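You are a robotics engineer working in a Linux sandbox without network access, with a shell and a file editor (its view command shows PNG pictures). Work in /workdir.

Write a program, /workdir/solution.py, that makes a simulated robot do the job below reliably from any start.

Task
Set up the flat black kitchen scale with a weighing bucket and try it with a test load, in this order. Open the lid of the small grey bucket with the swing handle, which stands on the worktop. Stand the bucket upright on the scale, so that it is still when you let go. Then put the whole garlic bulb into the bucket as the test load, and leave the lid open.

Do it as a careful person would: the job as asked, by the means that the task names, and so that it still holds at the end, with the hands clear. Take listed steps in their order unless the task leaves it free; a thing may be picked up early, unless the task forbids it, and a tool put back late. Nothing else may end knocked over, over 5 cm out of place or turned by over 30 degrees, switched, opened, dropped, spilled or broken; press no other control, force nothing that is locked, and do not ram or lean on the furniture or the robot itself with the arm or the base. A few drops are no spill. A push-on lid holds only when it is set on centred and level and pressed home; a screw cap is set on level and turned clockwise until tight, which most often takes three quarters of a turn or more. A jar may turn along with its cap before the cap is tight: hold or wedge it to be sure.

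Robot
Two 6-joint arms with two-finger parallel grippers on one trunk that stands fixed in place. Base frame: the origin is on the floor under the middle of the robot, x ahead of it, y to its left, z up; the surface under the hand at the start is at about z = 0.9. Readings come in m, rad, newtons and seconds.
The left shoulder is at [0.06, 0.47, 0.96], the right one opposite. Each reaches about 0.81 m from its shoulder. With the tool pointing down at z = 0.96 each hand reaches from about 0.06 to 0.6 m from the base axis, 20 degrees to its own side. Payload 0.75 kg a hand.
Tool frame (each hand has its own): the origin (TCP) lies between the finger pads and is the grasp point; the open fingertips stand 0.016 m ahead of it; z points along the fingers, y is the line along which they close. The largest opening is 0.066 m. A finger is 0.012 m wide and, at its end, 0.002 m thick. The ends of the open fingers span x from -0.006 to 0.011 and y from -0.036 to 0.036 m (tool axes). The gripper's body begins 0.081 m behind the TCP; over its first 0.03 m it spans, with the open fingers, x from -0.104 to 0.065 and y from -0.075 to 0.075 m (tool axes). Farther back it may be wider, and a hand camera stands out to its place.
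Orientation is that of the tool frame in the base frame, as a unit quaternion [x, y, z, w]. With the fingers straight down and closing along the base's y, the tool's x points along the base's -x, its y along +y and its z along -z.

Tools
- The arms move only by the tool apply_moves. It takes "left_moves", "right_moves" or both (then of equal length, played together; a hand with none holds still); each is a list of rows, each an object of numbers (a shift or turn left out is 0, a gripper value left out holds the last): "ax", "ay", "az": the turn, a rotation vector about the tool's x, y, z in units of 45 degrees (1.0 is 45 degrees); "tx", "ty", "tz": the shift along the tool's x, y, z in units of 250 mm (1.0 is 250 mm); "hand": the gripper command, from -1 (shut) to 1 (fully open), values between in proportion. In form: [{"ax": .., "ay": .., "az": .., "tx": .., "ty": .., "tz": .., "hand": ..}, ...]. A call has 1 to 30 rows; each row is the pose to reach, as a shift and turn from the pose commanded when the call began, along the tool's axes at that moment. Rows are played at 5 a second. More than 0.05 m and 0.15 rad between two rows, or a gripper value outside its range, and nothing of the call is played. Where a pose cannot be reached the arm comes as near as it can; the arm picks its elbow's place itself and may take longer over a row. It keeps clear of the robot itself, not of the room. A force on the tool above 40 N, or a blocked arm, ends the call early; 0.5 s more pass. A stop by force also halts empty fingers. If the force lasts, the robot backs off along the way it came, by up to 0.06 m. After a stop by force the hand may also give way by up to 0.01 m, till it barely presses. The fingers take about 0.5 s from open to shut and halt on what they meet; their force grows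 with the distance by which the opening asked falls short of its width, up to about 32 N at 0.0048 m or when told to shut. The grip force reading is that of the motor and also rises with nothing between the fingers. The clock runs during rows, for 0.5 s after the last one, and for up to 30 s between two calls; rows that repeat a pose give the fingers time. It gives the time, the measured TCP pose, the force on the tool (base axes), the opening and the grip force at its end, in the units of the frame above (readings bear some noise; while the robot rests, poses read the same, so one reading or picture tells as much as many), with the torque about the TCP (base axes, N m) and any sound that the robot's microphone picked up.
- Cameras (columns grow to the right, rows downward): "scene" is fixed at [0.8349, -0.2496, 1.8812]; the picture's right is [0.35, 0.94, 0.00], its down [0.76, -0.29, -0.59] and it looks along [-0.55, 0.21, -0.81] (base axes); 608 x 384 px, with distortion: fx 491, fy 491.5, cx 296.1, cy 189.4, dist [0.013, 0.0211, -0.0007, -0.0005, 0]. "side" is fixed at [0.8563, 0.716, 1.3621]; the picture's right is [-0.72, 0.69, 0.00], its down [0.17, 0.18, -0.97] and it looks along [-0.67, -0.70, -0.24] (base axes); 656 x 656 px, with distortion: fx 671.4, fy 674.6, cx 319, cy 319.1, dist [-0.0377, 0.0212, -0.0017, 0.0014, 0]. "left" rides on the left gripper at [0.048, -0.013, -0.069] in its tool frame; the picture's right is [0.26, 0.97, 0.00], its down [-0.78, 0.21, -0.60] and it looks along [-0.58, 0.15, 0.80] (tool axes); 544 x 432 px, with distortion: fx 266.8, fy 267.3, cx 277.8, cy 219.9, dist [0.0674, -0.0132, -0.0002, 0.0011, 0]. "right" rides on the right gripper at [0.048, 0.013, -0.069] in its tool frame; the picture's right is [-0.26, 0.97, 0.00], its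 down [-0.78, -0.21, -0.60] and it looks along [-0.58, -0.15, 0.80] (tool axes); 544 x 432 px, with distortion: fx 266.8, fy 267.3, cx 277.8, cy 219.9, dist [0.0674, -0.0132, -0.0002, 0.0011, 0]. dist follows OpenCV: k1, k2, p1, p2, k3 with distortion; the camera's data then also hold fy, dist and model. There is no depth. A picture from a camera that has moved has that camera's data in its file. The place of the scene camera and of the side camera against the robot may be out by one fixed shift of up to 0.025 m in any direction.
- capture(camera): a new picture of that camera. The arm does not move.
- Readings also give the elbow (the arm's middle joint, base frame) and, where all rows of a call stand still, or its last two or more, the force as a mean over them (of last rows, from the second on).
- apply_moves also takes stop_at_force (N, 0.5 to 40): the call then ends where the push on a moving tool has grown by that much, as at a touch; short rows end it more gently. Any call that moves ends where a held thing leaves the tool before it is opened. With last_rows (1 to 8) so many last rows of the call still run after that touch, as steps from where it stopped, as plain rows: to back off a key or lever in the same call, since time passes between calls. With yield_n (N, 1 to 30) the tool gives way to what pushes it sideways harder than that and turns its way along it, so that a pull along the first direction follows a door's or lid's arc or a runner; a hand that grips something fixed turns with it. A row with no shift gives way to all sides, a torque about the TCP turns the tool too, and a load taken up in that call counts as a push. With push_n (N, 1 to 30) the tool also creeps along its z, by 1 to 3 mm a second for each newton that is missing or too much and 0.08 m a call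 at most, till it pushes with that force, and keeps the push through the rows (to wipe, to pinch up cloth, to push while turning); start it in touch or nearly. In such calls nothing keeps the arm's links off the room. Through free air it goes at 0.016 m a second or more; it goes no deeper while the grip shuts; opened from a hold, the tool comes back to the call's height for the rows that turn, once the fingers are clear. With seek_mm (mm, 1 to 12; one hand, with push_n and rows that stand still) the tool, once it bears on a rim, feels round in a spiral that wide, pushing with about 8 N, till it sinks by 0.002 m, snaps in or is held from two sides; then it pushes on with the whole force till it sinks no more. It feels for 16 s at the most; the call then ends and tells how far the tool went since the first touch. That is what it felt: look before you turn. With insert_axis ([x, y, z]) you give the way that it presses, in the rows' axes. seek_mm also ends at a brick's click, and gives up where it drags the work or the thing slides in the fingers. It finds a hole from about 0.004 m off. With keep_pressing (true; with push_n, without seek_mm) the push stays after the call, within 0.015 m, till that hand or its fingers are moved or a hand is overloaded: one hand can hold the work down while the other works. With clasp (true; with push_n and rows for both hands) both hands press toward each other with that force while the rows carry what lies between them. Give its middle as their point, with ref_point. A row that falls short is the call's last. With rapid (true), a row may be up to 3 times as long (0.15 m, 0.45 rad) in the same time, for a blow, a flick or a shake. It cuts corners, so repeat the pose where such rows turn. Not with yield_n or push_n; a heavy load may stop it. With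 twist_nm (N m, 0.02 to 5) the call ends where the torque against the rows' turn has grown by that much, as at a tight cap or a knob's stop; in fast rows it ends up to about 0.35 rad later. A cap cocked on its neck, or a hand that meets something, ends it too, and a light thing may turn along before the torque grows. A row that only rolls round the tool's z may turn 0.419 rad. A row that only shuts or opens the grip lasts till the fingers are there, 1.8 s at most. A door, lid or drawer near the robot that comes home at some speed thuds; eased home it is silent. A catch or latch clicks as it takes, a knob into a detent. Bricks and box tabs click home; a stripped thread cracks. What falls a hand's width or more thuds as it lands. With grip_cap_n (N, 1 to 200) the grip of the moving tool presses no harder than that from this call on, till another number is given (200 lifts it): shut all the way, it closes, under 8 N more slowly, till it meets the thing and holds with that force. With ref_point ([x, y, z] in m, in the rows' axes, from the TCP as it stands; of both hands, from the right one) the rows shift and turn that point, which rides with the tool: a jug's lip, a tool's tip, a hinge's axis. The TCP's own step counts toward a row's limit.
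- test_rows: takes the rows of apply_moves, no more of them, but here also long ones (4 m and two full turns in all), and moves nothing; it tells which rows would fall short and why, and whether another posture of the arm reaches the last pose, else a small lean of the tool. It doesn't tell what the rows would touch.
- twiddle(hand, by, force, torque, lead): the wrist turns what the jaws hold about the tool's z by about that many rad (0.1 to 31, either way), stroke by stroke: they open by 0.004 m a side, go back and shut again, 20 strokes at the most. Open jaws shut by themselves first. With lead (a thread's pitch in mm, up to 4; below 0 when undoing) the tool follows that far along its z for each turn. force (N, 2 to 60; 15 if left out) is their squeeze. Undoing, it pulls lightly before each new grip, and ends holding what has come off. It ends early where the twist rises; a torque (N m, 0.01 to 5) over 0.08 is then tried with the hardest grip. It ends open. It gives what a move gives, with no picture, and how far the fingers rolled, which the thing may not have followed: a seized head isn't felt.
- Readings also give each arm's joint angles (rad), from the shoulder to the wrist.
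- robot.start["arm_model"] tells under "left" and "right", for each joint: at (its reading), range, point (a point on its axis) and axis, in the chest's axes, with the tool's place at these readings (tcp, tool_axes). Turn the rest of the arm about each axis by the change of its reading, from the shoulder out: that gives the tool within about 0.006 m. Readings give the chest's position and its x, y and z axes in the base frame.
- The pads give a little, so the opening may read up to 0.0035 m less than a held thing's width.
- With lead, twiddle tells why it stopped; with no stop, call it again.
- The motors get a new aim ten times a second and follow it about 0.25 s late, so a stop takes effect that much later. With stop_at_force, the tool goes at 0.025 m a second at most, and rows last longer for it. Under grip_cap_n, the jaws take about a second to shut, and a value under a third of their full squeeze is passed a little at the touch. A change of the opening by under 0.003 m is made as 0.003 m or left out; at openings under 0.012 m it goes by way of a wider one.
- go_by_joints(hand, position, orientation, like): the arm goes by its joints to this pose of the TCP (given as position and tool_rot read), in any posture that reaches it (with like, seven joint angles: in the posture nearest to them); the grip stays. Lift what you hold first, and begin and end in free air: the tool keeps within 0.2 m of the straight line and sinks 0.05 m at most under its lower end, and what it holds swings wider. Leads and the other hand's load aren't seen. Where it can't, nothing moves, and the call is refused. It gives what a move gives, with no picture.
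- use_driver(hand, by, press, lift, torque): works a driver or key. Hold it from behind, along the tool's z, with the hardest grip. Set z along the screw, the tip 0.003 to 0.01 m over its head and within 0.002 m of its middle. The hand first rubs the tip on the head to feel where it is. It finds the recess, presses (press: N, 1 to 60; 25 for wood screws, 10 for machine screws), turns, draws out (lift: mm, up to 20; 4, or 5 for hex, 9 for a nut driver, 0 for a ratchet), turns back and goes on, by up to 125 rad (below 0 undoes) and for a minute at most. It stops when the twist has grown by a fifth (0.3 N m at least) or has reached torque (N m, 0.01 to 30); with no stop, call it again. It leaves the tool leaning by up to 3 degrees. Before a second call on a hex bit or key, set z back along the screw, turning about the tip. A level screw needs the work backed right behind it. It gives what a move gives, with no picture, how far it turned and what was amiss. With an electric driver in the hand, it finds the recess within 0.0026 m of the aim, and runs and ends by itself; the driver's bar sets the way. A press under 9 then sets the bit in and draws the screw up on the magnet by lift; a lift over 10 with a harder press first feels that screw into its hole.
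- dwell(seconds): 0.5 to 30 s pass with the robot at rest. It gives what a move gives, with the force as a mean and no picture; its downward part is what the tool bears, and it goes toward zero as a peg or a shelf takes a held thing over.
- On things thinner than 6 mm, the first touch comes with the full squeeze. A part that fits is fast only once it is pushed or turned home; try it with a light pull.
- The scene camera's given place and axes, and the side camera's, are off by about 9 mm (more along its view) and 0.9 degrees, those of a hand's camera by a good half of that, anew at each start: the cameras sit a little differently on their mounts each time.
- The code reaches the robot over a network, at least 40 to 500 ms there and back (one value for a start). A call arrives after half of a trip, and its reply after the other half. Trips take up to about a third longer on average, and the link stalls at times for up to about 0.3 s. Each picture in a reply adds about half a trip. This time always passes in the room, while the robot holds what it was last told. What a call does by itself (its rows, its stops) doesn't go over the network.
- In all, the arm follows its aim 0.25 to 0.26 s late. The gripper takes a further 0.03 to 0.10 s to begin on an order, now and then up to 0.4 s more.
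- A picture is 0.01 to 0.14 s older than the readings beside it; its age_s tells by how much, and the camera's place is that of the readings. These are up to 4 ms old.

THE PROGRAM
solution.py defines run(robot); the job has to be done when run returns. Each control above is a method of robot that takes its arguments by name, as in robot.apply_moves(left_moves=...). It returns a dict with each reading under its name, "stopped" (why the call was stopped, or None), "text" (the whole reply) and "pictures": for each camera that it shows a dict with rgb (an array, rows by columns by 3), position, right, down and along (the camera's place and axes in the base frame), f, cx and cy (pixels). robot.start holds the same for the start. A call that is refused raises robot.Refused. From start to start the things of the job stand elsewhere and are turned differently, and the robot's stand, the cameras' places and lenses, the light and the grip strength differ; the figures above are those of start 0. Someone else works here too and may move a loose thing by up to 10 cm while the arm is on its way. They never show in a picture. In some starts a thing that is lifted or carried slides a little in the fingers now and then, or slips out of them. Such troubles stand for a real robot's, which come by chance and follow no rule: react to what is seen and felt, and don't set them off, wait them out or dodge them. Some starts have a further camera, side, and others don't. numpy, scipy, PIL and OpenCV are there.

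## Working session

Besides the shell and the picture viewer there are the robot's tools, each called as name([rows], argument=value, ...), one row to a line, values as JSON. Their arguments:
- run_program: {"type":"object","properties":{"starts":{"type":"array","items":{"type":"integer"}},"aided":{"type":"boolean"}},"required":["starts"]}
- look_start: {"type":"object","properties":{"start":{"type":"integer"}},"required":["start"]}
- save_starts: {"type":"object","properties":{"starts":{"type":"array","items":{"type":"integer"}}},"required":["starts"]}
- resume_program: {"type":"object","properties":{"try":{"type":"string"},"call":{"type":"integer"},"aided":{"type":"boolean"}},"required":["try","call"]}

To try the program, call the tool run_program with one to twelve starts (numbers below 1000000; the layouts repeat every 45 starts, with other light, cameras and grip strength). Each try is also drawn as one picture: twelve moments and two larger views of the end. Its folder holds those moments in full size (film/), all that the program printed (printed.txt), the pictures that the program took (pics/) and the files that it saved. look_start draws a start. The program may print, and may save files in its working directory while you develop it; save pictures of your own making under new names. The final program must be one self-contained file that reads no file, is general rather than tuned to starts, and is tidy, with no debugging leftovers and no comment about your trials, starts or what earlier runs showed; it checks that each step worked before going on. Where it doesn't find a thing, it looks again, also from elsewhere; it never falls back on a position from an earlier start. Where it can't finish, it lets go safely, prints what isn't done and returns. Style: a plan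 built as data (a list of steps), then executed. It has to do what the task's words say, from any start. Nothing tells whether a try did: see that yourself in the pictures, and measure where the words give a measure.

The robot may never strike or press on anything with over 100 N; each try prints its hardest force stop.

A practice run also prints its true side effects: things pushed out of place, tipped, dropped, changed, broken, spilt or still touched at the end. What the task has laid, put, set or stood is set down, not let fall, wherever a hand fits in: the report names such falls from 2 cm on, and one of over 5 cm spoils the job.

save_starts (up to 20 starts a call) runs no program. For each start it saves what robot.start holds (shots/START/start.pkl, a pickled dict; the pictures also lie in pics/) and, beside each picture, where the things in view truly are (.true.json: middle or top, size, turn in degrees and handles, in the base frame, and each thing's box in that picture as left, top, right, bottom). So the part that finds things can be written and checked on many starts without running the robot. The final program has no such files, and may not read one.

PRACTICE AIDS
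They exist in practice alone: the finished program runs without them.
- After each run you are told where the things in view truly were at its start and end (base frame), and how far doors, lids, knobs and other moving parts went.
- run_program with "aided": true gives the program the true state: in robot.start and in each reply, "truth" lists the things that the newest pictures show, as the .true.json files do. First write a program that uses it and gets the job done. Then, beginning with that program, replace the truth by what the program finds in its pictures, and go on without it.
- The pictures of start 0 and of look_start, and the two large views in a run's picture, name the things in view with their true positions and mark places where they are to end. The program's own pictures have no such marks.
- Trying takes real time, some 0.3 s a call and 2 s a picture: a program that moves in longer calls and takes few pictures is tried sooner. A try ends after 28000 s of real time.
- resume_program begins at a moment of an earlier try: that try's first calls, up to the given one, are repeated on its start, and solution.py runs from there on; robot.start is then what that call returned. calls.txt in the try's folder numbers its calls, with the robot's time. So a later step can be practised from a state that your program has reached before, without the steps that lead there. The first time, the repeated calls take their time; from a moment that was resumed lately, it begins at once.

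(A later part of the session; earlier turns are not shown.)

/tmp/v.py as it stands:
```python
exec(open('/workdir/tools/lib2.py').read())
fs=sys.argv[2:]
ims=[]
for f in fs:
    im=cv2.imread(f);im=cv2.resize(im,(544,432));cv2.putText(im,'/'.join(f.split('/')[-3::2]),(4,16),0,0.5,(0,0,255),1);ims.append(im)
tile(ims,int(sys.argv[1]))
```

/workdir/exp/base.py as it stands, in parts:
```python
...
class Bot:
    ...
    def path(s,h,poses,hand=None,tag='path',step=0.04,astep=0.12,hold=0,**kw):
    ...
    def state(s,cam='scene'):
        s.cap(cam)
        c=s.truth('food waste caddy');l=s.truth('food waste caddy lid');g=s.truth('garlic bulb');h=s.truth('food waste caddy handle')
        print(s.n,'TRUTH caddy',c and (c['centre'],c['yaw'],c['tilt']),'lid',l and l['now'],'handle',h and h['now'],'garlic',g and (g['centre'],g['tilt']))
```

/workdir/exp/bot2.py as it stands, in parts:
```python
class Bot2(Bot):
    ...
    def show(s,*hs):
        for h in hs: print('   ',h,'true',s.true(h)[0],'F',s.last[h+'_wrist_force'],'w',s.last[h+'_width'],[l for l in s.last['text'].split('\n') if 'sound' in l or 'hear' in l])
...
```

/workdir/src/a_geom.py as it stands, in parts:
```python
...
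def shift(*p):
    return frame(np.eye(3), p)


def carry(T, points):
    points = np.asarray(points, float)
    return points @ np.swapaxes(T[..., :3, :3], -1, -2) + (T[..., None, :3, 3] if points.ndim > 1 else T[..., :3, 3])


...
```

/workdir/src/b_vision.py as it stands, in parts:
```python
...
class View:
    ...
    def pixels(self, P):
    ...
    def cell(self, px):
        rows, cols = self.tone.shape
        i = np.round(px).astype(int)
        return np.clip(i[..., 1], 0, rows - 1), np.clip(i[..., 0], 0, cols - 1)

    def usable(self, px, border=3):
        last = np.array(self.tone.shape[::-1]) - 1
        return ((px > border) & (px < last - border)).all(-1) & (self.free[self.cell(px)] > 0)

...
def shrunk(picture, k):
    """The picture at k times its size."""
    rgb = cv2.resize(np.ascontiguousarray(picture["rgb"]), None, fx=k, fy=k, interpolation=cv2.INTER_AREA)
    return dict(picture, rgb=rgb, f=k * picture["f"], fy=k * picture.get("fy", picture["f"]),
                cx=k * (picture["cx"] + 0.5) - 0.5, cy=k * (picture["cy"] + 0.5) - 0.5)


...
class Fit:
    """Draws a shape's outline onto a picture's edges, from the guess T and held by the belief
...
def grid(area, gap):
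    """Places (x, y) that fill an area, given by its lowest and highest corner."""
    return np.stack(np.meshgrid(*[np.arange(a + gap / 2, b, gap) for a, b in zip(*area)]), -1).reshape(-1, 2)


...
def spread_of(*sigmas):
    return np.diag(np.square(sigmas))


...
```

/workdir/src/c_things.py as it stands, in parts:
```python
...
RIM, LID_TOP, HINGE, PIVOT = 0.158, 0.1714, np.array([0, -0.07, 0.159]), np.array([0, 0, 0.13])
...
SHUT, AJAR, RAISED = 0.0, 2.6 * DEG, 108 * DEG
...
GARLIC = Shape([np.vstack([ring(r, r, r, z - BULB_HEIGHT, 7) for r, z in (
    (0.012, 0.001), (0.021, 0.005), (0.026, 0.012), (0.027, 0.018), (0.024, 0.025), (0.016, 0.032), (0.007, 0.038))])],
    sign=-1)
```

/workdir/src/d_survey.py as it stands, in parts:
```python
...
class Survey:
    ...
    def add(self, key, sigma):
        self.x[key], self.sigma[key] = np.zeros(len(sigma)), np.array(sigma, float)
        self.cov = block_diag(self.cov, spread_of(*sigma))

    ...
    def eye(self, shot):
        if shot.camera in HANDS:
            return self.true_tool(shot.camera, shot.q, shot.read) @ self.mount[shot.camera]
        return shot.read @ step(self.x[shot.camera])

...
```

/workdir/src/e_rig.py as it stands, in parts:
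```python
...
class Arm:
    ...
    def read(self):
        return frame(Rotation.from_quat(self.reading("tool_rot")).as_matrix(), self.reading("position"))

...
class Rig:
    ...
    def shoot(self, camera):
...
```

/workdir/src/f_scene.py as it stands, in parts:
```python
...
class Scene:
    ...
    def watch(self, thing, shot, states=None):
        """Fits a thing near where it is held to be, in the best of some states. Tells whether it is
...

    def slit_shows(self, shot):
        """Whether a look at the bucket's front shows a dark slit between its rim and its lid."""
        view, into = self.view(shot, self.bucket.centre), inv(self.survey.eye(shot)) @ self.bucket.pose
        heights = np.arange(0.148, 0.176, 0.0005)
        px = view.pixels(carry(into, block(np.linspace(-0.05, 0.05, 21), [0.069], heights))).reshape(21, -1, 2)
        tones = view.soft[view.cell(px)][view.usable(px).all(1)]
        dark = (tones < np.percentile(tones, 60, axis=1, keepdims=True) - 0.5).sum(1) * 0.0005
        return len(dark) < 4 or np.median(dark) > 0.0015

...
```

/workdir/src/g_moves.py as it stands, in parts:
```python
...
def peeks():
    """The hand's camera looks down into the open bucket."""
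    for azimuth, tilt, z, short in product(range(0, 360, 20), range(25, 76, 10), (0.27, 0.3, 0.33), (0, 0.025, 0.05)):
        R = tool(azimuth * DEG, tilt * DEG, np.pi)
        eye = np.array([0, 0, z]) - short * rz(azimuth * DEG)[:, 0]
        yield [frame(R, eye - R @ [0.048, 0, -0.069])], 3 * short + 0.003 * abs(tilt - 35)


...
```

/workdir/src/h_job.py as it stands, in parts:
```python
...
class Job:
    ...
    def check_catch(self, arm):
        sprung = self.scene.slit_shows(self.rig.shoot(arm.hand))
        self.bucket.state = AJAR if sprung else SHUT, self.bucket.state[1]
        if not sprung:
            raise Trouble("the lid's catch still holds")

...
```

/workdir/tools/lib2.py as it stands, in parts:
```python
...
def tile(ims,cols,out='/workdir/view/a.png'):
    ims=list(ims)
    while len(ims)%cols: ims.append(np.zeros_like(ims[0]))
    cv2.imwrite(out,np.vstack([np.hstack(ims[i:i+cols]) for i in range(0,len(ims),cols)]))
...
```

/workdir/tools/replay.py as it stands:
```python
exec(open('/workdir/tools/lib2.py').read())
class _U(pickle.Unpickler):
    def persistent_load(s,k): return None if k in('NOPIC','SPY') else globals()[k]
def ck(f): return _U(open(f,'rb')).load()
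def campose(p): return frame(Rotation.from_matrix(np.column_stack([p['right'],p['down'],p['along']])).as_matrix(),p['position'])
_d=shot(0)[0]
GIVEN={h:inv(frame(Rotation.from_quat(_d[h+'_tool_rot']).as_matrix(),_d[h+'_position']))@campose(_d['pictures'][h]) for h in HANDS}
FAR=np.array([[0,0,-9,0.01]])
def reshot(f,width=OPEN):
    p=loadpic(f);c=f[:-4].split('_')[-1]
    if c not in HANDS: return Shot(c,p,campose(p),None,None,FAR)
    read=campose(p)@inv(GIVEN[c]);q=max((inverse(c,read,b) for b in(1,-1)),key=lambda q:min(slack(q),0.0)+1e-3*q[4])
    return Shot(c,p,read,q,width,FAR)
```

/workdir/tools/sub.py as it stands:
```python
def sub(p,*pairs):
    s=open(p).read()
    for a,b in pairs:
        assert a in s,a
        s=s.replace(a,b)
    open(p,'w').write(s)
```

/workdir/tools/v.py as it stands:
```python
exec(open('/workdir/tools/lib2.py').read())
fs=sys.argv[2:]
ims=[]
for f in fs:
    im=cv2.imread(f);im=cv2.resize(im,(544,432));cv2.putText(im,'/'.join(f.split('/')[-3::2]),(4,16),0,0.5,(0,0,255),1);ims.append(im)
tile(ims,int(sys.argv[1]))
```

run_program(starts=[21,26,16,1,18,29], aided=true)

```text
start 21: the program ran to its end; ended at 368 s after 152 calls; force stops 0; side effects: none; picture: runs/026_start21/film.png
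truly, at the start (base frame, m): food waste caddy lid middle [0.513, -0.205, 1.065], turned to -0.0 degrees (shut 0.0, open 108.0); food waste caddy middle [0.513, -0.204, 0.979], turned 7.0 degrees; kitchen scale pan top [0.562, 0.005, 0.918], turned -90.0 degrees; garlic bulb middle [0.393, 0.249, 0.926], turned -6.0 degrees; dish brush middle [0.428, -0.65, 0.92], turned -90.0 degrees; baby corn middle [0.591, -0.411, 0.911], turned -85.0 degrees; green bean middle [0.606, -0.532, 0.929], turned 22.0 degrees; green bean middle [0.586, -0.557, 0.908], turned 88.0 degrees; baby corn middle [0.62, -0.428, 0.925], turned 19.0 degrees; baby corn middle [0.604, -0.408, 0.917], turned -84.0 degrees; green bean middle [0.597, -0.563, 0.908], turned -92.0 degrees; baby corn middle [0.628, -0.444, 0.922], turned 12.0 degrees; green bean middle [0.611, -0.573, 0.924], turned -152.0 degrees; green bean middle [0.629, -0.549, 0.933], turned 24.0 degrees; baby corn middle [0.617, -0.394, 0.91], turned -62.0 degrees; green bean middle [0.61, -0.554, 0.908], turned 97.0 degrees
truly, at the end (base frame, m): food waste caddy lid middle [0.63, -0.061, 1.144], turned to 108.0 degrees (shut 0.0, open 108.0); food waste caddy middle [0.561, 0.008, 0.997], turned -135.0 degrees; kitchen scale pan top [0.562, 0.005, 0.918], turned -90.0 degrees; garlic bulb middle [0.529, 0.001, 0.938], turned 2.0 degrees; dish brush middle [0.428, -0.65, 0.92], turned -90.0 degrees; baby corn middle [0.591, -0.411, 0.911], turned -85.0 degrees; green bean middle [0.606, -0.532, 0.929], turned 22.0 degrees; baby corn middle [0.62, -0.428, 0.925], turned 19.0 degrees; green bean middle [0.586, -0.557, 0.908], turned 88.0 degrees; baby corn middle [0.604, -0.408, 0.917], turned -84.0 degrees; baby corn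 middle [0.628, -0.444, 0.922], turned 12.0 degrees; green bean middle [0.597, -0.563, 0.908], turned -92.0 degrees; green bean middle [0.611, -0.573, 0.924], turned -152.0 degrees; green bean middle [0.629, -0.549, 0.933], turned 24.0 degrees; baby corn middle [0.617, -0.394, 0.91], turned -62.0 degrees; green bean middle [0.61, -0.554, 0.908], turned 97.0 degrees
truly, parts that move: food waste caddy lid turns from 0 (shut) to 108 (open) degrees: -0 at the start, -0 to 108 on the way, 108 at the end; food waste caddy handle turns from -94 (shut) to 94 (open) degrees: -94 at the start, -94 to 94 on the way, 94 at the end; kitchen scale tare button slides from 0 (shut) to 2 (open) mm: -0 at the start, -0 to -0 on the way, -0 at the end; top kitchen unit drawer slides from 0 (shut) to 643 (open) mm: 0 at the start, 0 to 0 on the way, 0 at the end; kettle switch turns from 0 (shut) to 14 (open) degrees: 0 at the start, 0 to 0 on the way, 0 at the end; kettle lid turns from 0 (shut) to 82 (open) degrees: -0 at the start, -0 to -0 on the way, -0 at the end
END calls 152 pics 49 clock 368 cpu 77

start 26: the program ran to its end; ended at 377 s after 167 calls; force stops 0; side effects: none; picture: runs/026_start26/film.png
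truly, at the start (base frame, m): food waste caddy lid middle [0.507, -0.173, 1.065], turned to -0.0 degrees (shut 0.0, open 108.0); food waste caddy middle [0.508, -0.174, 0.979], turned -121.0 degrees; kitchen scale pan top [0.662, 0.105, 0.918], turned -90.0 degrees; garlic bulb middle [0.55, 0.283, 0.926], turned 88.0 degrees; dish brush middle [0.528, -0.55, 0.92], turned -90.0 degrees; food waste caddy handle middle [0.572, -0.212, 1.025], turned to -94.0 degrees (shut -94.0, open 94.0)
truly, at the end (base frame, m): food waste caddy lid middle [0.692, 0.202, 1.144], turned to 108.0 degrees (shut 0.0, open 108.0); food waste caddy middle [0.666, 0.108, 0.997], turned -15.0 degrees; kitchen scale pan top [0.662, 0.105, 0.918], turned -90.0 degrees; garlic bulb middle [0.665, 0.084, 0.942], turned -7.0 degrees; dish brush middle [0.528, -0.55, 0.92], turned -90.0 degrees
truly, parts that move: food waste caddy lid turns from 0 (shut) to 108 (open) degrees: -0 at the start, -0 to 108 on the way, 108 at the end; food waste caddy handle turns from -94 (shut) to 94 (open) degrees: -94 at the start, -94 to 94 on the way, 94 at the end; kitchen scale tare button slides from 0 (shut) to 2 (open) mm: -0 at the start, -0 to -0 on the way, -0 at the end; top kitchen unit drawer slides from 0 (shut) to 643 (open) mm: 0 at the start, 0 to 0 on the way, 0 at the end; kettle lid turns from 0 (shut) to 82 (open) degrees: -0 at the start, -0 to -0 on the way, -0 at the end; kettle switch turns from 0 (shut) to 14 (open) degrees: 0 at the start, 0 to 0 on the way, 0 at the end; second kitchen unit drawer slides from 0 (shut) to 643 (open) mm: 0 at the start, 0 to 0 on the way, 0 at the end
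END calls 167 pics 54 clock 377 cpu 80

start 16: the program ran to its end; ended at 338 s after 146 calls; force stops 0; side effects: none; picture: runs/026_start16/film.png
truly, at the start (base frame, m): food waste caddy lid middle [0.612, -0.103, 1.065], turned to -0.0 degrees (shut 0.0, open 108.0); food waste caddy middle [0.611, -0.102, 0.979], turned 51.0 degrees; kitchen scale pan top [0.562, 0.105, 0.918], turned -90.0 degrees; garlic bulb middle [0.433, 0.311, 0.926], turned -131.0 degrees; dish brush middle [0.428, -0.55, 0.92], turned -90.0 degrees; green bean middle [0.586, -0.457, 0.908], turned 88.0 degrees; green bean middle [0.606, -0.432, 0.929], turned 22.0 degrees; green bean middle [0.597, -0.463, 0.908], turned -92.0 degrees; green bean middle [0.611, -0.473, 0.924], turned -152.0 degrees; green bean middle [0.629, -0.449, 0.933], turned 24.0 degrees; green bean middle [0.623, -0.493, 0.921], turned 16.0 degrees; green bean middle [0.623, -0.501, 0.92], turned 18.0 degrees; green bean middle [0.61, -0.454, 0.908], turned 97.0 degrees; green bean middle [0.615, -0.457, 0.915], turned 126.0 degrees; green bean middle [0.63, -0.482, 0.93], turned -139.0 degrees; green bean middle [0.631, -0.483, 0.922], turned 12.0 degrees
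truly, at the end (base frame, m): food waste caddy lid middle [0.565, 0.204, 1.144], turned to 108.0 degrees (shut 0.0, open 108.0); food waste caddy middle [0.564, 0.107, 0.997], turned 0.0 degrees; garlic bulb middle [0.58, 0.108, 0.952], turned 138.0 degrees; dish brush middle [0.428, -0.55, 0.92], turned -90.0 degrees; green bean middle [0.586, -0.457, 0.908], turned 88.0 degrees; green bean middle [0.606, -0.432, 0.929], turned 22.0 degrees; green bean middle [0.597, -0.463, 0.908], turned -92.0 degrees; green bean middle [0.611, -0.473, 0.924], turned -152.0 degrees; green bean middle [0.629, -0.449, 0.933], turned 24.0 degrees; green bean middle [0.623, -0.493, 0.921], turned 16.0 degrees; green bean middle [0.623, -0.501, 0.92], turned 18.0 degrees; green bean middle [0.61, -0.454, 0.908], turned 97.0 degrees; green bean middle [0.615, -0.457, 0.915], turned 126.0 degrees; green bean middle [0.63, -0.482, 0.93], turned -139.0 degrees; green bean middle [0.631, -0.483, 0.922], turned 12.0 degrees; green bean middle [0.631, -0.467, 0.923], turned -176.0 degrees
truly, parts that move: food waste caddy lid turns from 0 (shut) to 108 (open) degrees: -0 at the start, -0 to 108 on the way, 108 at the end; food waste caddy handle turns from -94 (shut) to 94 (open) degrees: -94 at the start, -94 to 94 on the way, 94 at the end; kitchen scale tare button slides from 0 (shut) to 2 (open) mm: -0 at the start, -0 to -0 on the way, -0 at the end; top kitchen unit drawer slides from 0 (shut) to 643 (open) mm: 0 at the start, 0 to 0 on the way, 0 at the end; kettle switch turns from 0 (shut) to 14 (open) degrees: 0 at the start, 0 to 0 on the way, 0 at the end; kettle lid turns from 0 (shut) to 82 (open) degrees: -0 at the start, -0 to -0 on the way, -0 at the end
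END calls 146 pics 49 clock 338 cpu 77

start 1: the program ran to its end; ended at 405 s after 222 calls; force stops 0; side effects: none; picture: runs/026_start1/film.png
truly, at the start (base frame, m): food waste caddy lid middle [0.509, -0.068, 1.065], turned to -0.0 degrees (shut 0.0, open 108.0); food waste caddy middle [0.509, -0.069, 0.979], turned -180.0 degrees; kitchen scale pan top [0.662, 0.205, 0.918], turned -90.0 degrees; garlic bulb middle [0.695, 0.434, 0.926], turned -95.0 degrees; dish brush middle [0.528, -0.45, 0.92], turned -90.0 degrees; food waste caddy handle middle [0.509, -0.144, 1.025], turned to -94.0 degrees (shut -94.0, open 94.0); tea towel middle [0.526, -0.75, 0.903], its own corners [[0.412, -0.917, 0.901], [0.417, -0.915, 0.903], [0.416, -0.908, 0.904], [0.416, -0.904, 0.906]], 27% lying open
truly, at the end (base frame, m): food waste caddy lid middle [0.559, -0.041, 1.069], turned to 2.6 degrees (shut 0.0, open 108.0); food waste caddy middle [0.56, -0.041, 0.979], turned -106.0 degrees; kitchen scale pan top [0.662, 0.205, 0.918], turned -90.0 degrees; garlic bulb middle [0.695, 0.434, 0.926], turned -95.0 degrees; dish brush middle [0.528, -0.45, 0.92], turned -90.0 degrees; tea towel middle [0.526, -0.75, 0.903], its own corners [[0.412, -0.917, 0.901], [0.417, -0.915, 0.903], [0.416, -0.908, 0.904], [0.416, -0.904, 0.906]], 27% lying open
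truly, parts that move: food waste caddy lid turns from 0 (shut) to 108 (open) degrees: -0 at the start, -0 to 5.1 on the way, 2.6 at the end; food waste caddy handle turns from -94 (shut) to 94 (open) degrees: -94 at the start, -94 to 94 on the way, 94 at the end; kitchen scale tare button slides from 0 (shut) to 2 (open) mm: -0 at the start, -0 to -0 on the way, -0 at the end; top kitchen unit drawer slides from 0 (shut) to 643 (open) mm: 0 at the start, 0 to 0 on the way, 0 at the end
END calls 222 pics 64 clock 405 cpu 96

start 18: the program ran to its end; ended at 368 s after 164 calls; force stops 0; side effects: none; picture: runs/026_start18/film.png
truly, at the start (base frame, m): food waste caddy lid middle [0.484, -0.143, 1.065], turned to -0.0 degrees (shut 0.0, open 108.0); food waste caddy middle [0.484, -0.144, 0.979], turned -163.0 degrees; kitchen scale pan top [0.612, 0.055, 0.918], turned -90.0 degrees; garlic bulb middle [0.596, 0.273, 0.926], turned -102.0 degrees; dish brush middle [0.478, -0.6, 0.92], turned -90.0 degrees; food waste caddy handle middle [0.506, -0.216, 1.025], turned to -94.0 degrees (shut -94.0, open 94.0); green bean middle [0.636, -0.507, 0.908], turned 88.0 degrees; green bean middle [0.656, -0.482, 0.929], turned 22.0 degrees; green bean middle [0.647, -0.513, 0.908], turned -92.0 degrees; green bean middle [0.661, -0.523, 0.924], turned -152.0 degrees; baby corn middle [0.641, -0.361, 0.911], turned -85.0 degrees; baby corn middle [0.67, -0.378, 0.925], turned 19.0 degrees; green bean middle [0.679, -0.499, 0.933], turned 24.0 degrees; green bean middle [0.66, -0.504, 0.908], turned 97.0 degrees; green bean middle [0.665, -0.507, 0.915], turned 126.0 degrees; baby corn middle [0.654, -0.358, 0.917], turned -84.0 degrees
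truly, at the end (base frame, m): food waste caddy lid middle [0.638, 0.151, 1.144], turned to 108.0 degrees (shut 0.0, open 108.0); food waste caddy middle [0.613, 0.057, 0.997], turned -14.0 degrees; kitchen scale pan top [0.612, 0.055, 0.918], turned -90.0 degrees; garlic bulb middle [0.591, 0.065, 0.938], turned 0.0 degrees; dish brush middle [0.478, -0.6, 0.92], turned -90.0 degrees; green bean middle [0.636, -0.507, 0.908], turned 88.0 degrees; green bean middle [0.656, -0.482, 0.929], turned 22.0 degrees; green bean middle [0.647, -0.513, 0.908], turned -92.0 degrees; green bean middle [0.661, -0.523, 0.924], turned -152.0 degrees; baby corn middle [0.641, -0.361, 0.911], turned -85.0 degrees; baby corn middle [0.67, -0.378, 0.925], turned 19.0 degrees; green bean middle [0.679, -0.499, 0.933], turned 24.0 degrees; green bean middle [0.66, -0.504, 0.908], turned 97.0 degrees; green bean middle [0.665, -0.507, 0.915], turned 126.0 degrees; baby corn middle [0.654, -0.358, 0.917], turned -84.0 degrees
truly, parts that move: food waste caddy lid turns from 0 (shut) to 108 (open) degrees: -0 at the start, -0 to 108 on the way, 108 at the end; food waste caddy handle turns from -94 (shut) to 94 (open) degrees: -94 at the start, -94 to 94 on the way, 94 at the end; kitchen scale tare button slides from 0 (shut) to 2 (open) mm: -0 at the start, -0 to -0 on the way, -0 at the end; top kitchen unit drawer slides from 0 (shut) to 643 (open) mm: 0 at the start, 0 to 0 on the way, 0 at the end; kettle switch turns from 0 (shut) to 14 (open) degrees: 0 at the start, 0 to 0 on the way, 0 at the end; kettle lid turns from 0 (shut) to 82 (open) degrees: -0 at the start, -0 to -0 on the way, -0 at the end; second kitchen unit drawer slides from 0 (shut) to 643 (open) mm: 0 at the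 start, 0 to 0 on the way, 0 at the end
END calls 164 pics 52 clock 368 cpu 79

start 29: the program ran to its end; ended at 498 s after 208 calls; force stops 0; side effects: none; picture: runs/026_start29/film.png
truly, at the start (base frame, m): food waste caddy lid middle [0.634, -0.261, 1.065], turned to -0.0 degrees (shut 0.0, open 108.0); food waste caddy middle [0.634, -0.26, 0.979], turned 5.0 degrees; kitchen scale pan top [0.512, -0.045, 0.918], turned -90.0 degrees; garlic bulb middle [0.484, 0.186, 0.926], turned 65.0 degrees; baby corn middle [0.541, -0.461, 0.911], turned -85.0 degrees; baby corn middle [0.554, -0.458, 0.917], turned -84.0 degrees; baby corn middle [0.57, -0.478, 0.925], turned 19.0 degrees; baby corn middle [0.578, -0.494, 0.922], turned 12.0 degrees; green bean middle [0.556, -0.582, 0.929], turned 22.0 degrees; dish brush middle [0.378, -0.7, 0.92], turned -90.0 degrees; baby corn middle [0.567, -0.444, 0.91], turned -62.0 degrees; green bean middle [0.536, -0.607, 0.908], turned 88.0 degrees; green bean middle [0.547, -0.613, 0.908], turned -92.0 degrees; baby corn middle [0.587, -0.46, 0.915], turned 115.0 degrees; green bean middle [0.579, -0.599, 0.933], turned 24.0 degrees; green bean middle [0.594, -0.563, 0.929], turned 7.0 degrees
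truly, at the end (base frame, m): food waste caddy lid middle [0.418, -0.068, 1.144], turned to 108.0 degrees (shut 0.0, open 108.0); food waste caddy middle [0.513, -0.044, 0.997], turned 104.0 degrees; garlic bulb middle [0.518, -0.014, 0.942], turned 68.0 degrees; baby corn middle [0.541, -0.461, 0.911], turned -85.0 degrees; baby corn middle [0.554, -0.458, 0.917], turned -84.0 degrees; baby corn middle [0.57, -0.478, 0.925], turned 19.0 degrees; baby corn middle [0.578, -0.494, 0.922], turned 12.0 degrees; green bean middle [0.556, -0.582, 0.929], turned 22.0 degrees; baby corn middle [0.567, -0.444, 0.91], turned -62.0 degrees; dish brush middle [0.378, -0.7, 0.92], turned -90.0 degrees; green bean middle [0.536, -0.607, 0.908], turned 88.0 degrees; baby corn middle [0.587, -0.46, 0.915], turned 115.0 degrees; green bean middle [0.547, -0.613, 0.908], turned -92.0 degrees; green bean middle [0.579, -0.599, 0.933], turned 24.0 degrees; green bean middle [0.594, -0.563, 0.929], turned 7.0 degrees; baby corn middle [0.594, -0.447, 0.911], turned -64.0 degrees
truly, parts that move: food waste caddy lid turns from 0 (shut) to 108 (open) degrees: -0 at the start, -0 to 108 on the way, 108 at the end; food waste caddy handle turns from -94 (shut) to 94 (open) degrees: -94 at the start, -94 to 94 on the way, 94 at the end; kitchen scale tare button slides from 0 (shut) to 2 (open) mm: -0 at the start, -0 to -0 on the way, -0 at the end; kettle switch turns from 0 (shut) to 14 (open) degrees: 0 at the start, 0 to 0 on the way, 0 at the end; tap spout turns from 0 (shut) to 60 (open) degrees: 0 at the start, 0 to 0 on the way, 0 at the end; kettle lid turns from 0 (shut) to 82 (open) degrees: -0 at the start, -0 to -0 on the way, -0 at the end; top kitchen unit drawer slides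 from 0 (shut) to 643 (open) mm: 0 at the start, 0 to 0 on the way, 0 at the end; tap lever turns from 0 (shut) to 40 (open) degrees: 0 at the start, 0 to 0 on the way, 0 at the end
END calls 208 pics 75 clock 498 cpu 81
```

```bash
cd /workdir; tools/lg.sh runs/026_start{21,26,16,18,29,1}
```

```text
== 026_start21; FIND#2 F26; SWING#37 r+#79(.32) F16; PRY#50 r+#9(.33) F20; LIFT#68 r+#11(.35) F27; DRAG2#80 r-#54(-.78) F19; CARRY#99 r-#13(.10) F23; GARLIC#122 {empty} {#126 peek 0.32} {#144 heard thud} F26; CHECK#145 {#147 peek 0.38} F23
== 026_start26; FIND#2 [#10 b right NO .46/222 0.0] F23 ERR 7mm 0°; SWING#36 r+#16(.32) F15 ERR 7mm 0°; PRY#48 r+#8(.33) F9 ERR 8mm 0°; LIFT#64 r+#12(.32) F23 ERR 8mm 0°; DRAG2#76 r-#45(-1.14) F17 ERR 6mm 0°; DRAG2#92 ERR 6mm 0°; DRAG2#92 l+#27(-.81) F22 ERR 6mm 0°; CARRY#109 l+#12(-.05) F27 ERR 5mm 1°; GARLIC#134 {empty} {#137 peek 0.23} {#157 heard thud} F32 ERR 5mm 1°; CHECK#158 {#161 peek 0.53} F29 ERR 7mm 1°
== 026_start16; FIND#2 F24; DRAG1#34 r-#20(.19) F17; SWING#49 r+#78(.32) F17; PRY#62 r+#9(.33) F15; LIFT#79 r+#9(.32) F21; CARRY#92 l+#12(.24) F22; GARLIC#118 {empty} {#121 peek 0.39} {#137 heard thud} F28; CHECK#138 {#140 peek 0.83} F23
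== 026_start18; FIND#2 F24; DRAG1#33 r+#13(.17) F17; SWING#48 r+#16(.32) F14; PRY#60 r+#9(.33) F13; LIFT#78 r+#10(.32) F20; DRAG2#93 l-#28(-.81) F25; CARRY#109 l-#12(.08) F24; GARLIC#133 {empty} {#136 peek 0.23} {#154 heard thud} F26; CHECK#155 {#158 peek 0.62} F23
== 026_start29; FIND#2 F22; SWING#37 r+#72(.28) F21; PRY#50 r-#4(.24) F22 ERR 5mm -1°; LIFT#70 r-#2(.24) F24 ERR 5mm 1°; DRAG2#82 r-#26(-.23) F16; CARRY#96 r+#10(.25) F24; GARLIC#124 {empty} {#127 peek 0.12} {#144 heard thud} F28; CHECK#145 {#148 peek -1.00} F27
== 026_start1; FIND#2 F22 ERR 5mm -1°; DRAG1#35 r-#8(-.19) F25 ERR 5mm -1°; DRAG1#51 ERR 5mm -1°; SWING#51 r+#16(.32) F21 ERR 5mm -1°; PRY#62 l+#9(.33) F23; DRAG1#79 l+#51(-.01) F22 ERR 6mm 0°; LIFT#93 r+#20(.10) F14 ERR 6mm 0° LID 0 true 2.6 {the lid's catch still holds}; PRY#97 r+#8(.34) F29; LIFT#113 r+#20(.10) F16 ERR 5mm 0° LID 0 true 2.6 {the lid's catch still holds}; PRY#116 r+#8(.34) F27; LIFT#135 r+#20(.10) F16 ERR 5mm -1° LID 0 true 2.6 {the lid's catch still holds}; PRY#138 r+#8(.34) F28; LIFT#156 r+#20(.09) F16 LID 0 true 2.6 {the lid's catch still holds}; PRY#159 r+#8(.34) F27 ERR 5mm -1°; LIFT#178 r+#20(.09) F15 ERR 5mm -1° LID 0 true 2.6 {the lid's catch still holds}; PRY#181 r+#8(.34) F26; LIFT#197 r+#20(.08) F16 ERR 5mm -1° LID 0 true 2.6 {the lid's catch still holds}; PRY#200 r+#8(.34) F25 ERR 5mm 0°; Not done: open the lid; turn the lid toward a hand that reaches the scale; stand the bucket on the scale; find the garlic; put the garlic into the bucket; check the result and clear the hands
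```

```bash
cd /workdir && cat >> tools/replay.py <<'E'
def pic_at(d,n):
    """the picture taken by call n of a run"""
    k=sum(1 for l in open(d+'/calls.txt') if 'capture' in l and l.split()[0].isdigit() and int(l.split()[0])<=n)
    return [f for f in sorted(glob.glob(d+'/pics/*.png')) if '/000_' not in f][k-1]
def caps(d): return [int(l.split()[0]) for l in open(d+'/calls.txt') if 'capture' in l and l.split()[0].isdigit()]
E
python3 - <<'E'
exec(open('/workdir/tools/replay.py').read())
d='runs/026_start1';print([c for c in caps(d) if 60<c<120])
fs=[pic_at(d,n) for n in(66,79,97,101,113)]+[pic_at('runs/026_start29',73)]
os.system('python3 tools/v.py 3 '+' '.join(fs))
E
```

```text
[61, 62, 65, 78, 79, 81, 92, 93, 96, 97, 99, 112, 113, 115, 116, 118]
```

View /workdir/view/a.png

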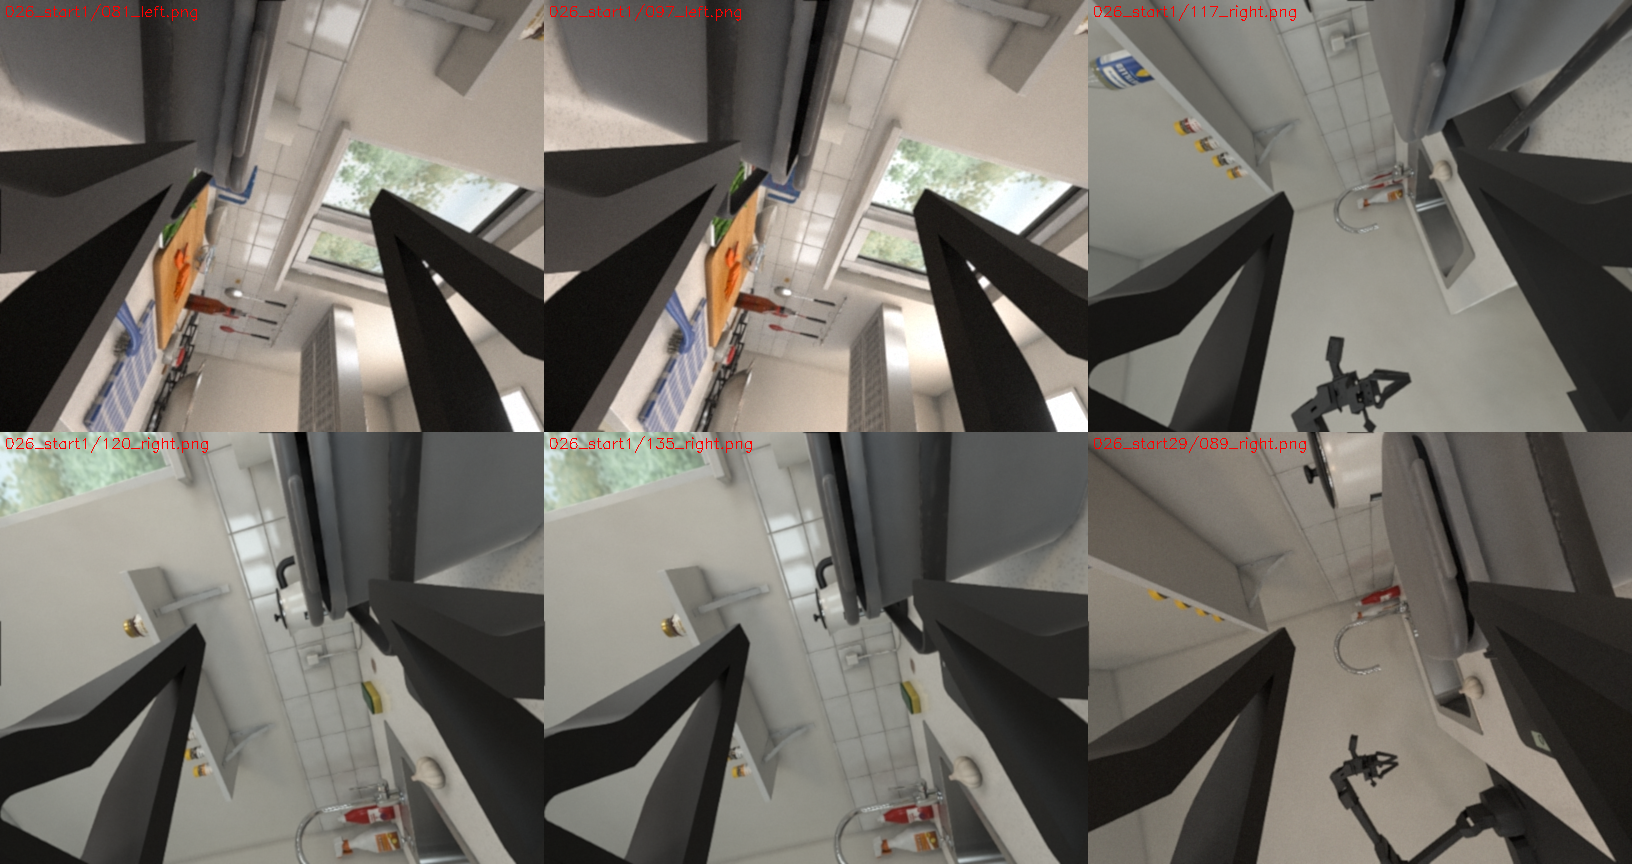

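```bash
cd /workdir && cat > /tmp/e.py <<'E'
import sys,re;sys.path.insert(0,'/workdir/tools')
from sub import sub
sub('src/f_scene.py',('''    def slit_shows(self, shot):
        """Whether a look at the bucket's front shows a dark slit between its rim and its lid."""
''','''    def looks_shut(self, shot):
        """Whether a look at the bucket's front shows no dark slit between rim and lid where it would show."""
'''),('''        return len(dark) < 4 or np.median(dark) > 0.0015''','''        _, ahead, above = inv(into)[:3, 3] - [0, 0.07, RIM]
        self.slit = above / ahead, len(dark), np.median(dark) * 1000 if len(dark) else -1
        return above < 0.6 * ahead and len(dark) > 3 and np.median(dark) < 0.0015'''))
sub('src/h_job.py',('''        sprung = self.scene.slit_shows(self.rig.shoot(arm.hand))
        self.bucket.state = AJAR if sprung else SHUT, self.bucket.state[1]
        if not sprung:''','''        shut = self.scene.looks_shut(self.rig.shoot(arm.hand))
        self.bucket.state = SHUT if shut else AJAR, self.bucket.state[1]
        if shut:'''))
E
python3 /tmp/e.py; cat >> tools/replay.py <<'E'
def steps(d):
    """(name, first call, last call, job before, job after) for each step of a run"""
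    name=None;out=[]
    for l in open(d+'/log.txt'):
        if not l.startswith(' '): name=l.strip()
        elif ' clock ' in l: a=int(l.split()[0][1:])
        elif ' cpu ' in l: out.append((name,a,int(l.split()[0][1:])))
    return out
E
cat > /tmp/t.py <<'E'
exec(open('/workdir/tools/replay.py').read())
R={'shut':[],'pry':[],'lift':[]}
for d in sorted(glob.glob('runs/021*')+glob.glob('runs/026*')):
    C=caps(d);seen=set()
    for name,a,b in steps(d):
        k=name.split()[0]
        if k not in('spring','open') or k in seen: continue
        seen.add(k);cs=[c for c in C if a<c<=b]
        for tag,c in([('shut',cs[0]),('pry',cs[-1])] if k=='spring' else [('lift',cs[0])]):
            _,T,job=ck(d+'/ck%03d.pkl'%(b if tag=='pry' else a));s=reshot(pic_at(d,c));sc=job.scene
            ok=sc.watch(sc.bucket,s);sc.looks_shut(s);R[tag].append('%.2f/%d/%.1f%s'%(*sc.slit,'' if ok else '?'))
for k in R: print(k,*R[k])
fs=[]
for d in sorted(glob.glob('runs/026*')):
    fs+=[pic_at(d,int(l.split()[0][1:])) for l in open(d+'/log.txt') if ' peek ' in l]
ims=[cv2.resize((255*(cv2.imread(f)/255)**0.6).astype(np.uint8),(340,270),interpolation=cv2.INTER_AREA) for f in fs[::2]+fs[1::2]];tile(ims,5)
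E
OMP_NUM_THREADS=1 python3 /tmp/t.py
```

```text
shut 0.11/18/1.0 0.37/21/0.0 0.36/21/0.5 0.36/21/0.0 0.19/19/0.0 0.32/21/1.0 0.16/19/0.0 0.37/21/0.0 0.33/21/0.0 0.34/21/0.0 0.20/17/0.0 0.22/20/2.5
pry 0.12/19/6.5 0.34/21/5.5 0.33/21/6.0 0.34/21/5.5 0.17/19/6.5 0.31/21/5.0 0.12/19/7.0 0.35/21/6.0 0.28/21/6.0 0.34/21/5.5 0.17/17/6.0 0.21/20/7.0
lift 0.34/13/5.0 0.63/21/2.5 0.57/21/4.0 0.58/21/3.0 0.39/14/4.8 0.70/21/3.0 0.79/21/0.0 0.62/21/3.0 0.40/19/4.5 0.60/21/2.5 0.43/16/4.0 0.46/17/4.5
```

View /workdir/view/a.png

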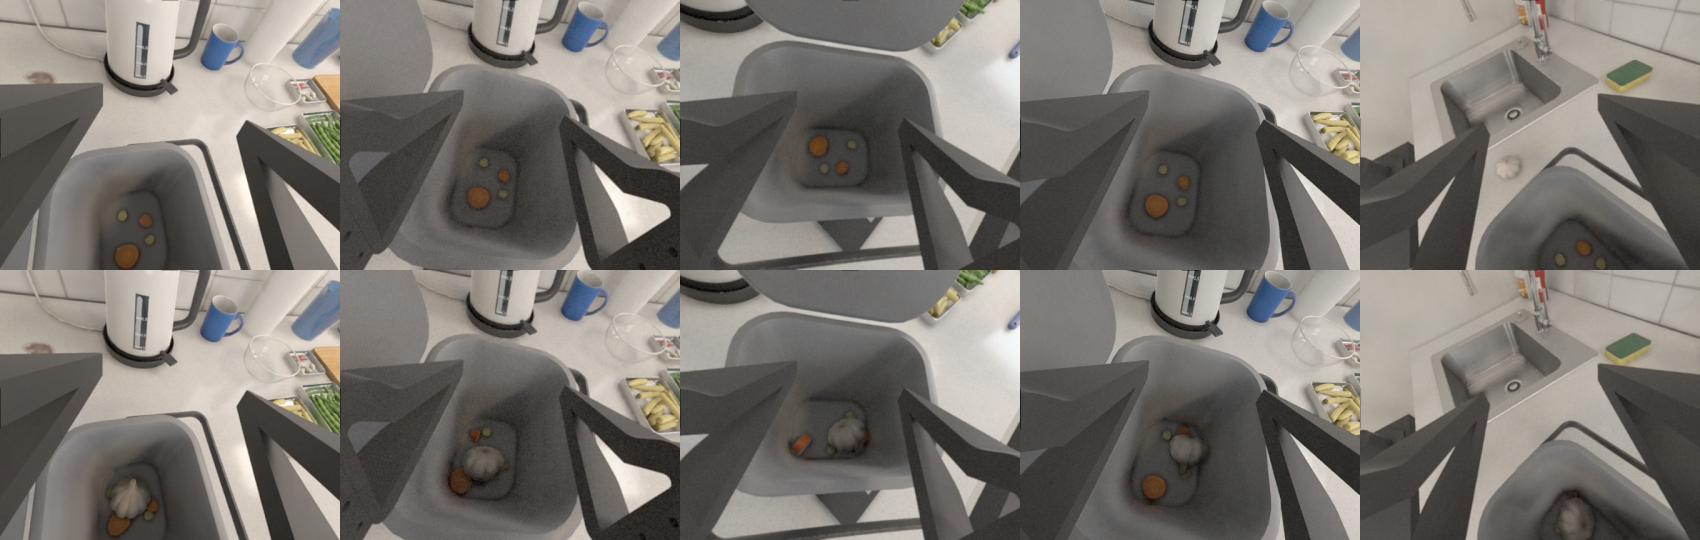

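```bash
cd /workdir && cat > /tmp/e.py <<'E'
import sys,re;sys.path.insert(0,'/workdir/tools')
from sub import sub
sub('src/f_scene.py',('''        self.slit = above / ahead, len(dark), np.median(dark) * 1000 if len(dark) else -1
        return above < 0.6 * ahead and len(dark) > 3 and np.median(dark) < 0.0015''','''        return above < 0.55 * ahead and len(dark) > 3 and np.median(dark) < 0.005 - 0.0055 * above / ahead'''))
sub('src/g_moves.py',("range(25, 76, 10), (0.27","range(25, 66, 10), (0.27"))
E
python3 /tmp/e.py; cat > /tmp/t.py <<'E'
exec(open('/workdir/tools/replay.py').read())
CS=[]
for d in sorted(glob.glob('runs/026*')):
    ns=[int(l.split()[0][1:]) for l in open(d+'/log.txt') if ' peek ' in l]
    if ns: job=ck(sorted(glob.glob(d+'/ck*'))[-1])[2];CS+=[(i>0,job.scene,reshot(pic_at(d,n))) for i,n in enumerate(ns)]
for s in(0,9,30,21):
    d='runs/021_start%d'%s;CS.append((True,ck(sorted(glob.glob(d+'/ck*'))[-1])[2].scene,reshot(sorted(glob.glob(d+'/pics/*.png'))[-3])))
CS.sort(key=lambda c:c[0])
def m1(sc,shot,inner,a,b,pc):
    view,floor=sc.view(shot),grid(((-0.07,-0.06),(0.07,0.06)),0.003)
    px=view.pixels(carry(inv(sc.survey.eye(shot))@sc.bucket.pose,np.c_[floor,np.full(len(floor),0.028)]))
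    floor,px=floor[view.usable(px)],px[view.usable(px)]
    tones=np.log(cv2.GaussianBlur(view.rgb[...,1:].mean(2),(0,0),1.5)+5)[view.cell(px)]
    S=[np.percentile(tones[r<inner],pc[0])-np.percentile(tones[(r>a)&(r<b)],pc[1]) for r in cdist(grid(((-.036,-.026),(.036,.026)),0.004),floor) if (r<inner).sum()>0.7*np.pi*(inner/.003)**2]
    return max(S,default=-1)
for P in[(.017,.025,.031,(50,50)),(.017,.025,.031,(30,50)),(.02,.026,.032,(30,60)),(.017,.024,.032,(40,70)),(.014,.024,.03,(30,70))]:
    print(P,' '.join('%s%.2f'%('+' if t else 'e',m1(sc,s,*P)) for t,sc,s in CS))
for faint in(0.02,0.04):
  o=[]
  for t,sc,shot in CS:
    sh=shot._replace(picture=shrunk(shot.picture,0.6));view=sc.view(sh);into=inv(sc.survey.eye(sh))@sc.bucket.pose;loose=spread_of(.01,.01,.008,.002,.002,.002)
    f=max((Fit(view,GARLIC,T,(T,loose),(2.5,2,1.5),faint) for T in[into@shift(*xy,0.028) for xy in grid(((-.04,-.03),(.04,.03)),0.01)]),key=lambda f:f.score);o.append('%s%.2f'%('+' if t else 'e',f.quality))
  print(faint,*o)
E
OMP_NUM_THREADS=1 python3 /tmp/t.py
```

```text
(0.017, 0.025, 0.031, (50, 50)) e0.27 e0.29 e0.26 e0.31 e0.15 +1.05 +0.72 +0.76 +0.91 +0.83 +0.65 +0.58 +0.84 +0.85
(0.017, 0.025, 0.031, (30, 50)) e0.24 e0.26 e0.24 e0.29 e0.12 +1.00 +0.60 +0.59 +0.82 +0.68 +0.58 +0.48 +0.73 +0.77
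(0.02, 0.026, 0.032, (30, 60)) e0.19 e0.15 e0.13 e0.20 e0.08 +0.83 +0.48 +0.35 +0.71 +0.52 +0.52 +0.33 +0.54 +0.45
(0.017, 0.024, 0.032, (40, 70)) e0.16 e0.13 e0.08 e0.13 e0.06 +0.89 +0.53 +0.38 +0.74 +0.67 +0.47 +0.47 +0.48 +0.42
(0.014, 0.024, 0.03, (30, 70)) e0.14 e0.15 e0.09 e0.14 e0.04 +0.90 +0.52 +0.40 +0.74 +0.65 +0.43 +0.49 +0.46 +0.46
0.02 e0.42 e0.47 e0.54 e0.53 e0.49 +0.69 +0.63 +0.63 +0.63 +0.74 +0.76 +0.72 +0.54 +0.60
0.04 e0.31 e0.34 e0.39 e0.33 e0.34 +0.62 +0.54 +0.53 +0.55 +0.64 +0.67 +0.61 +0.45 +0.53
```

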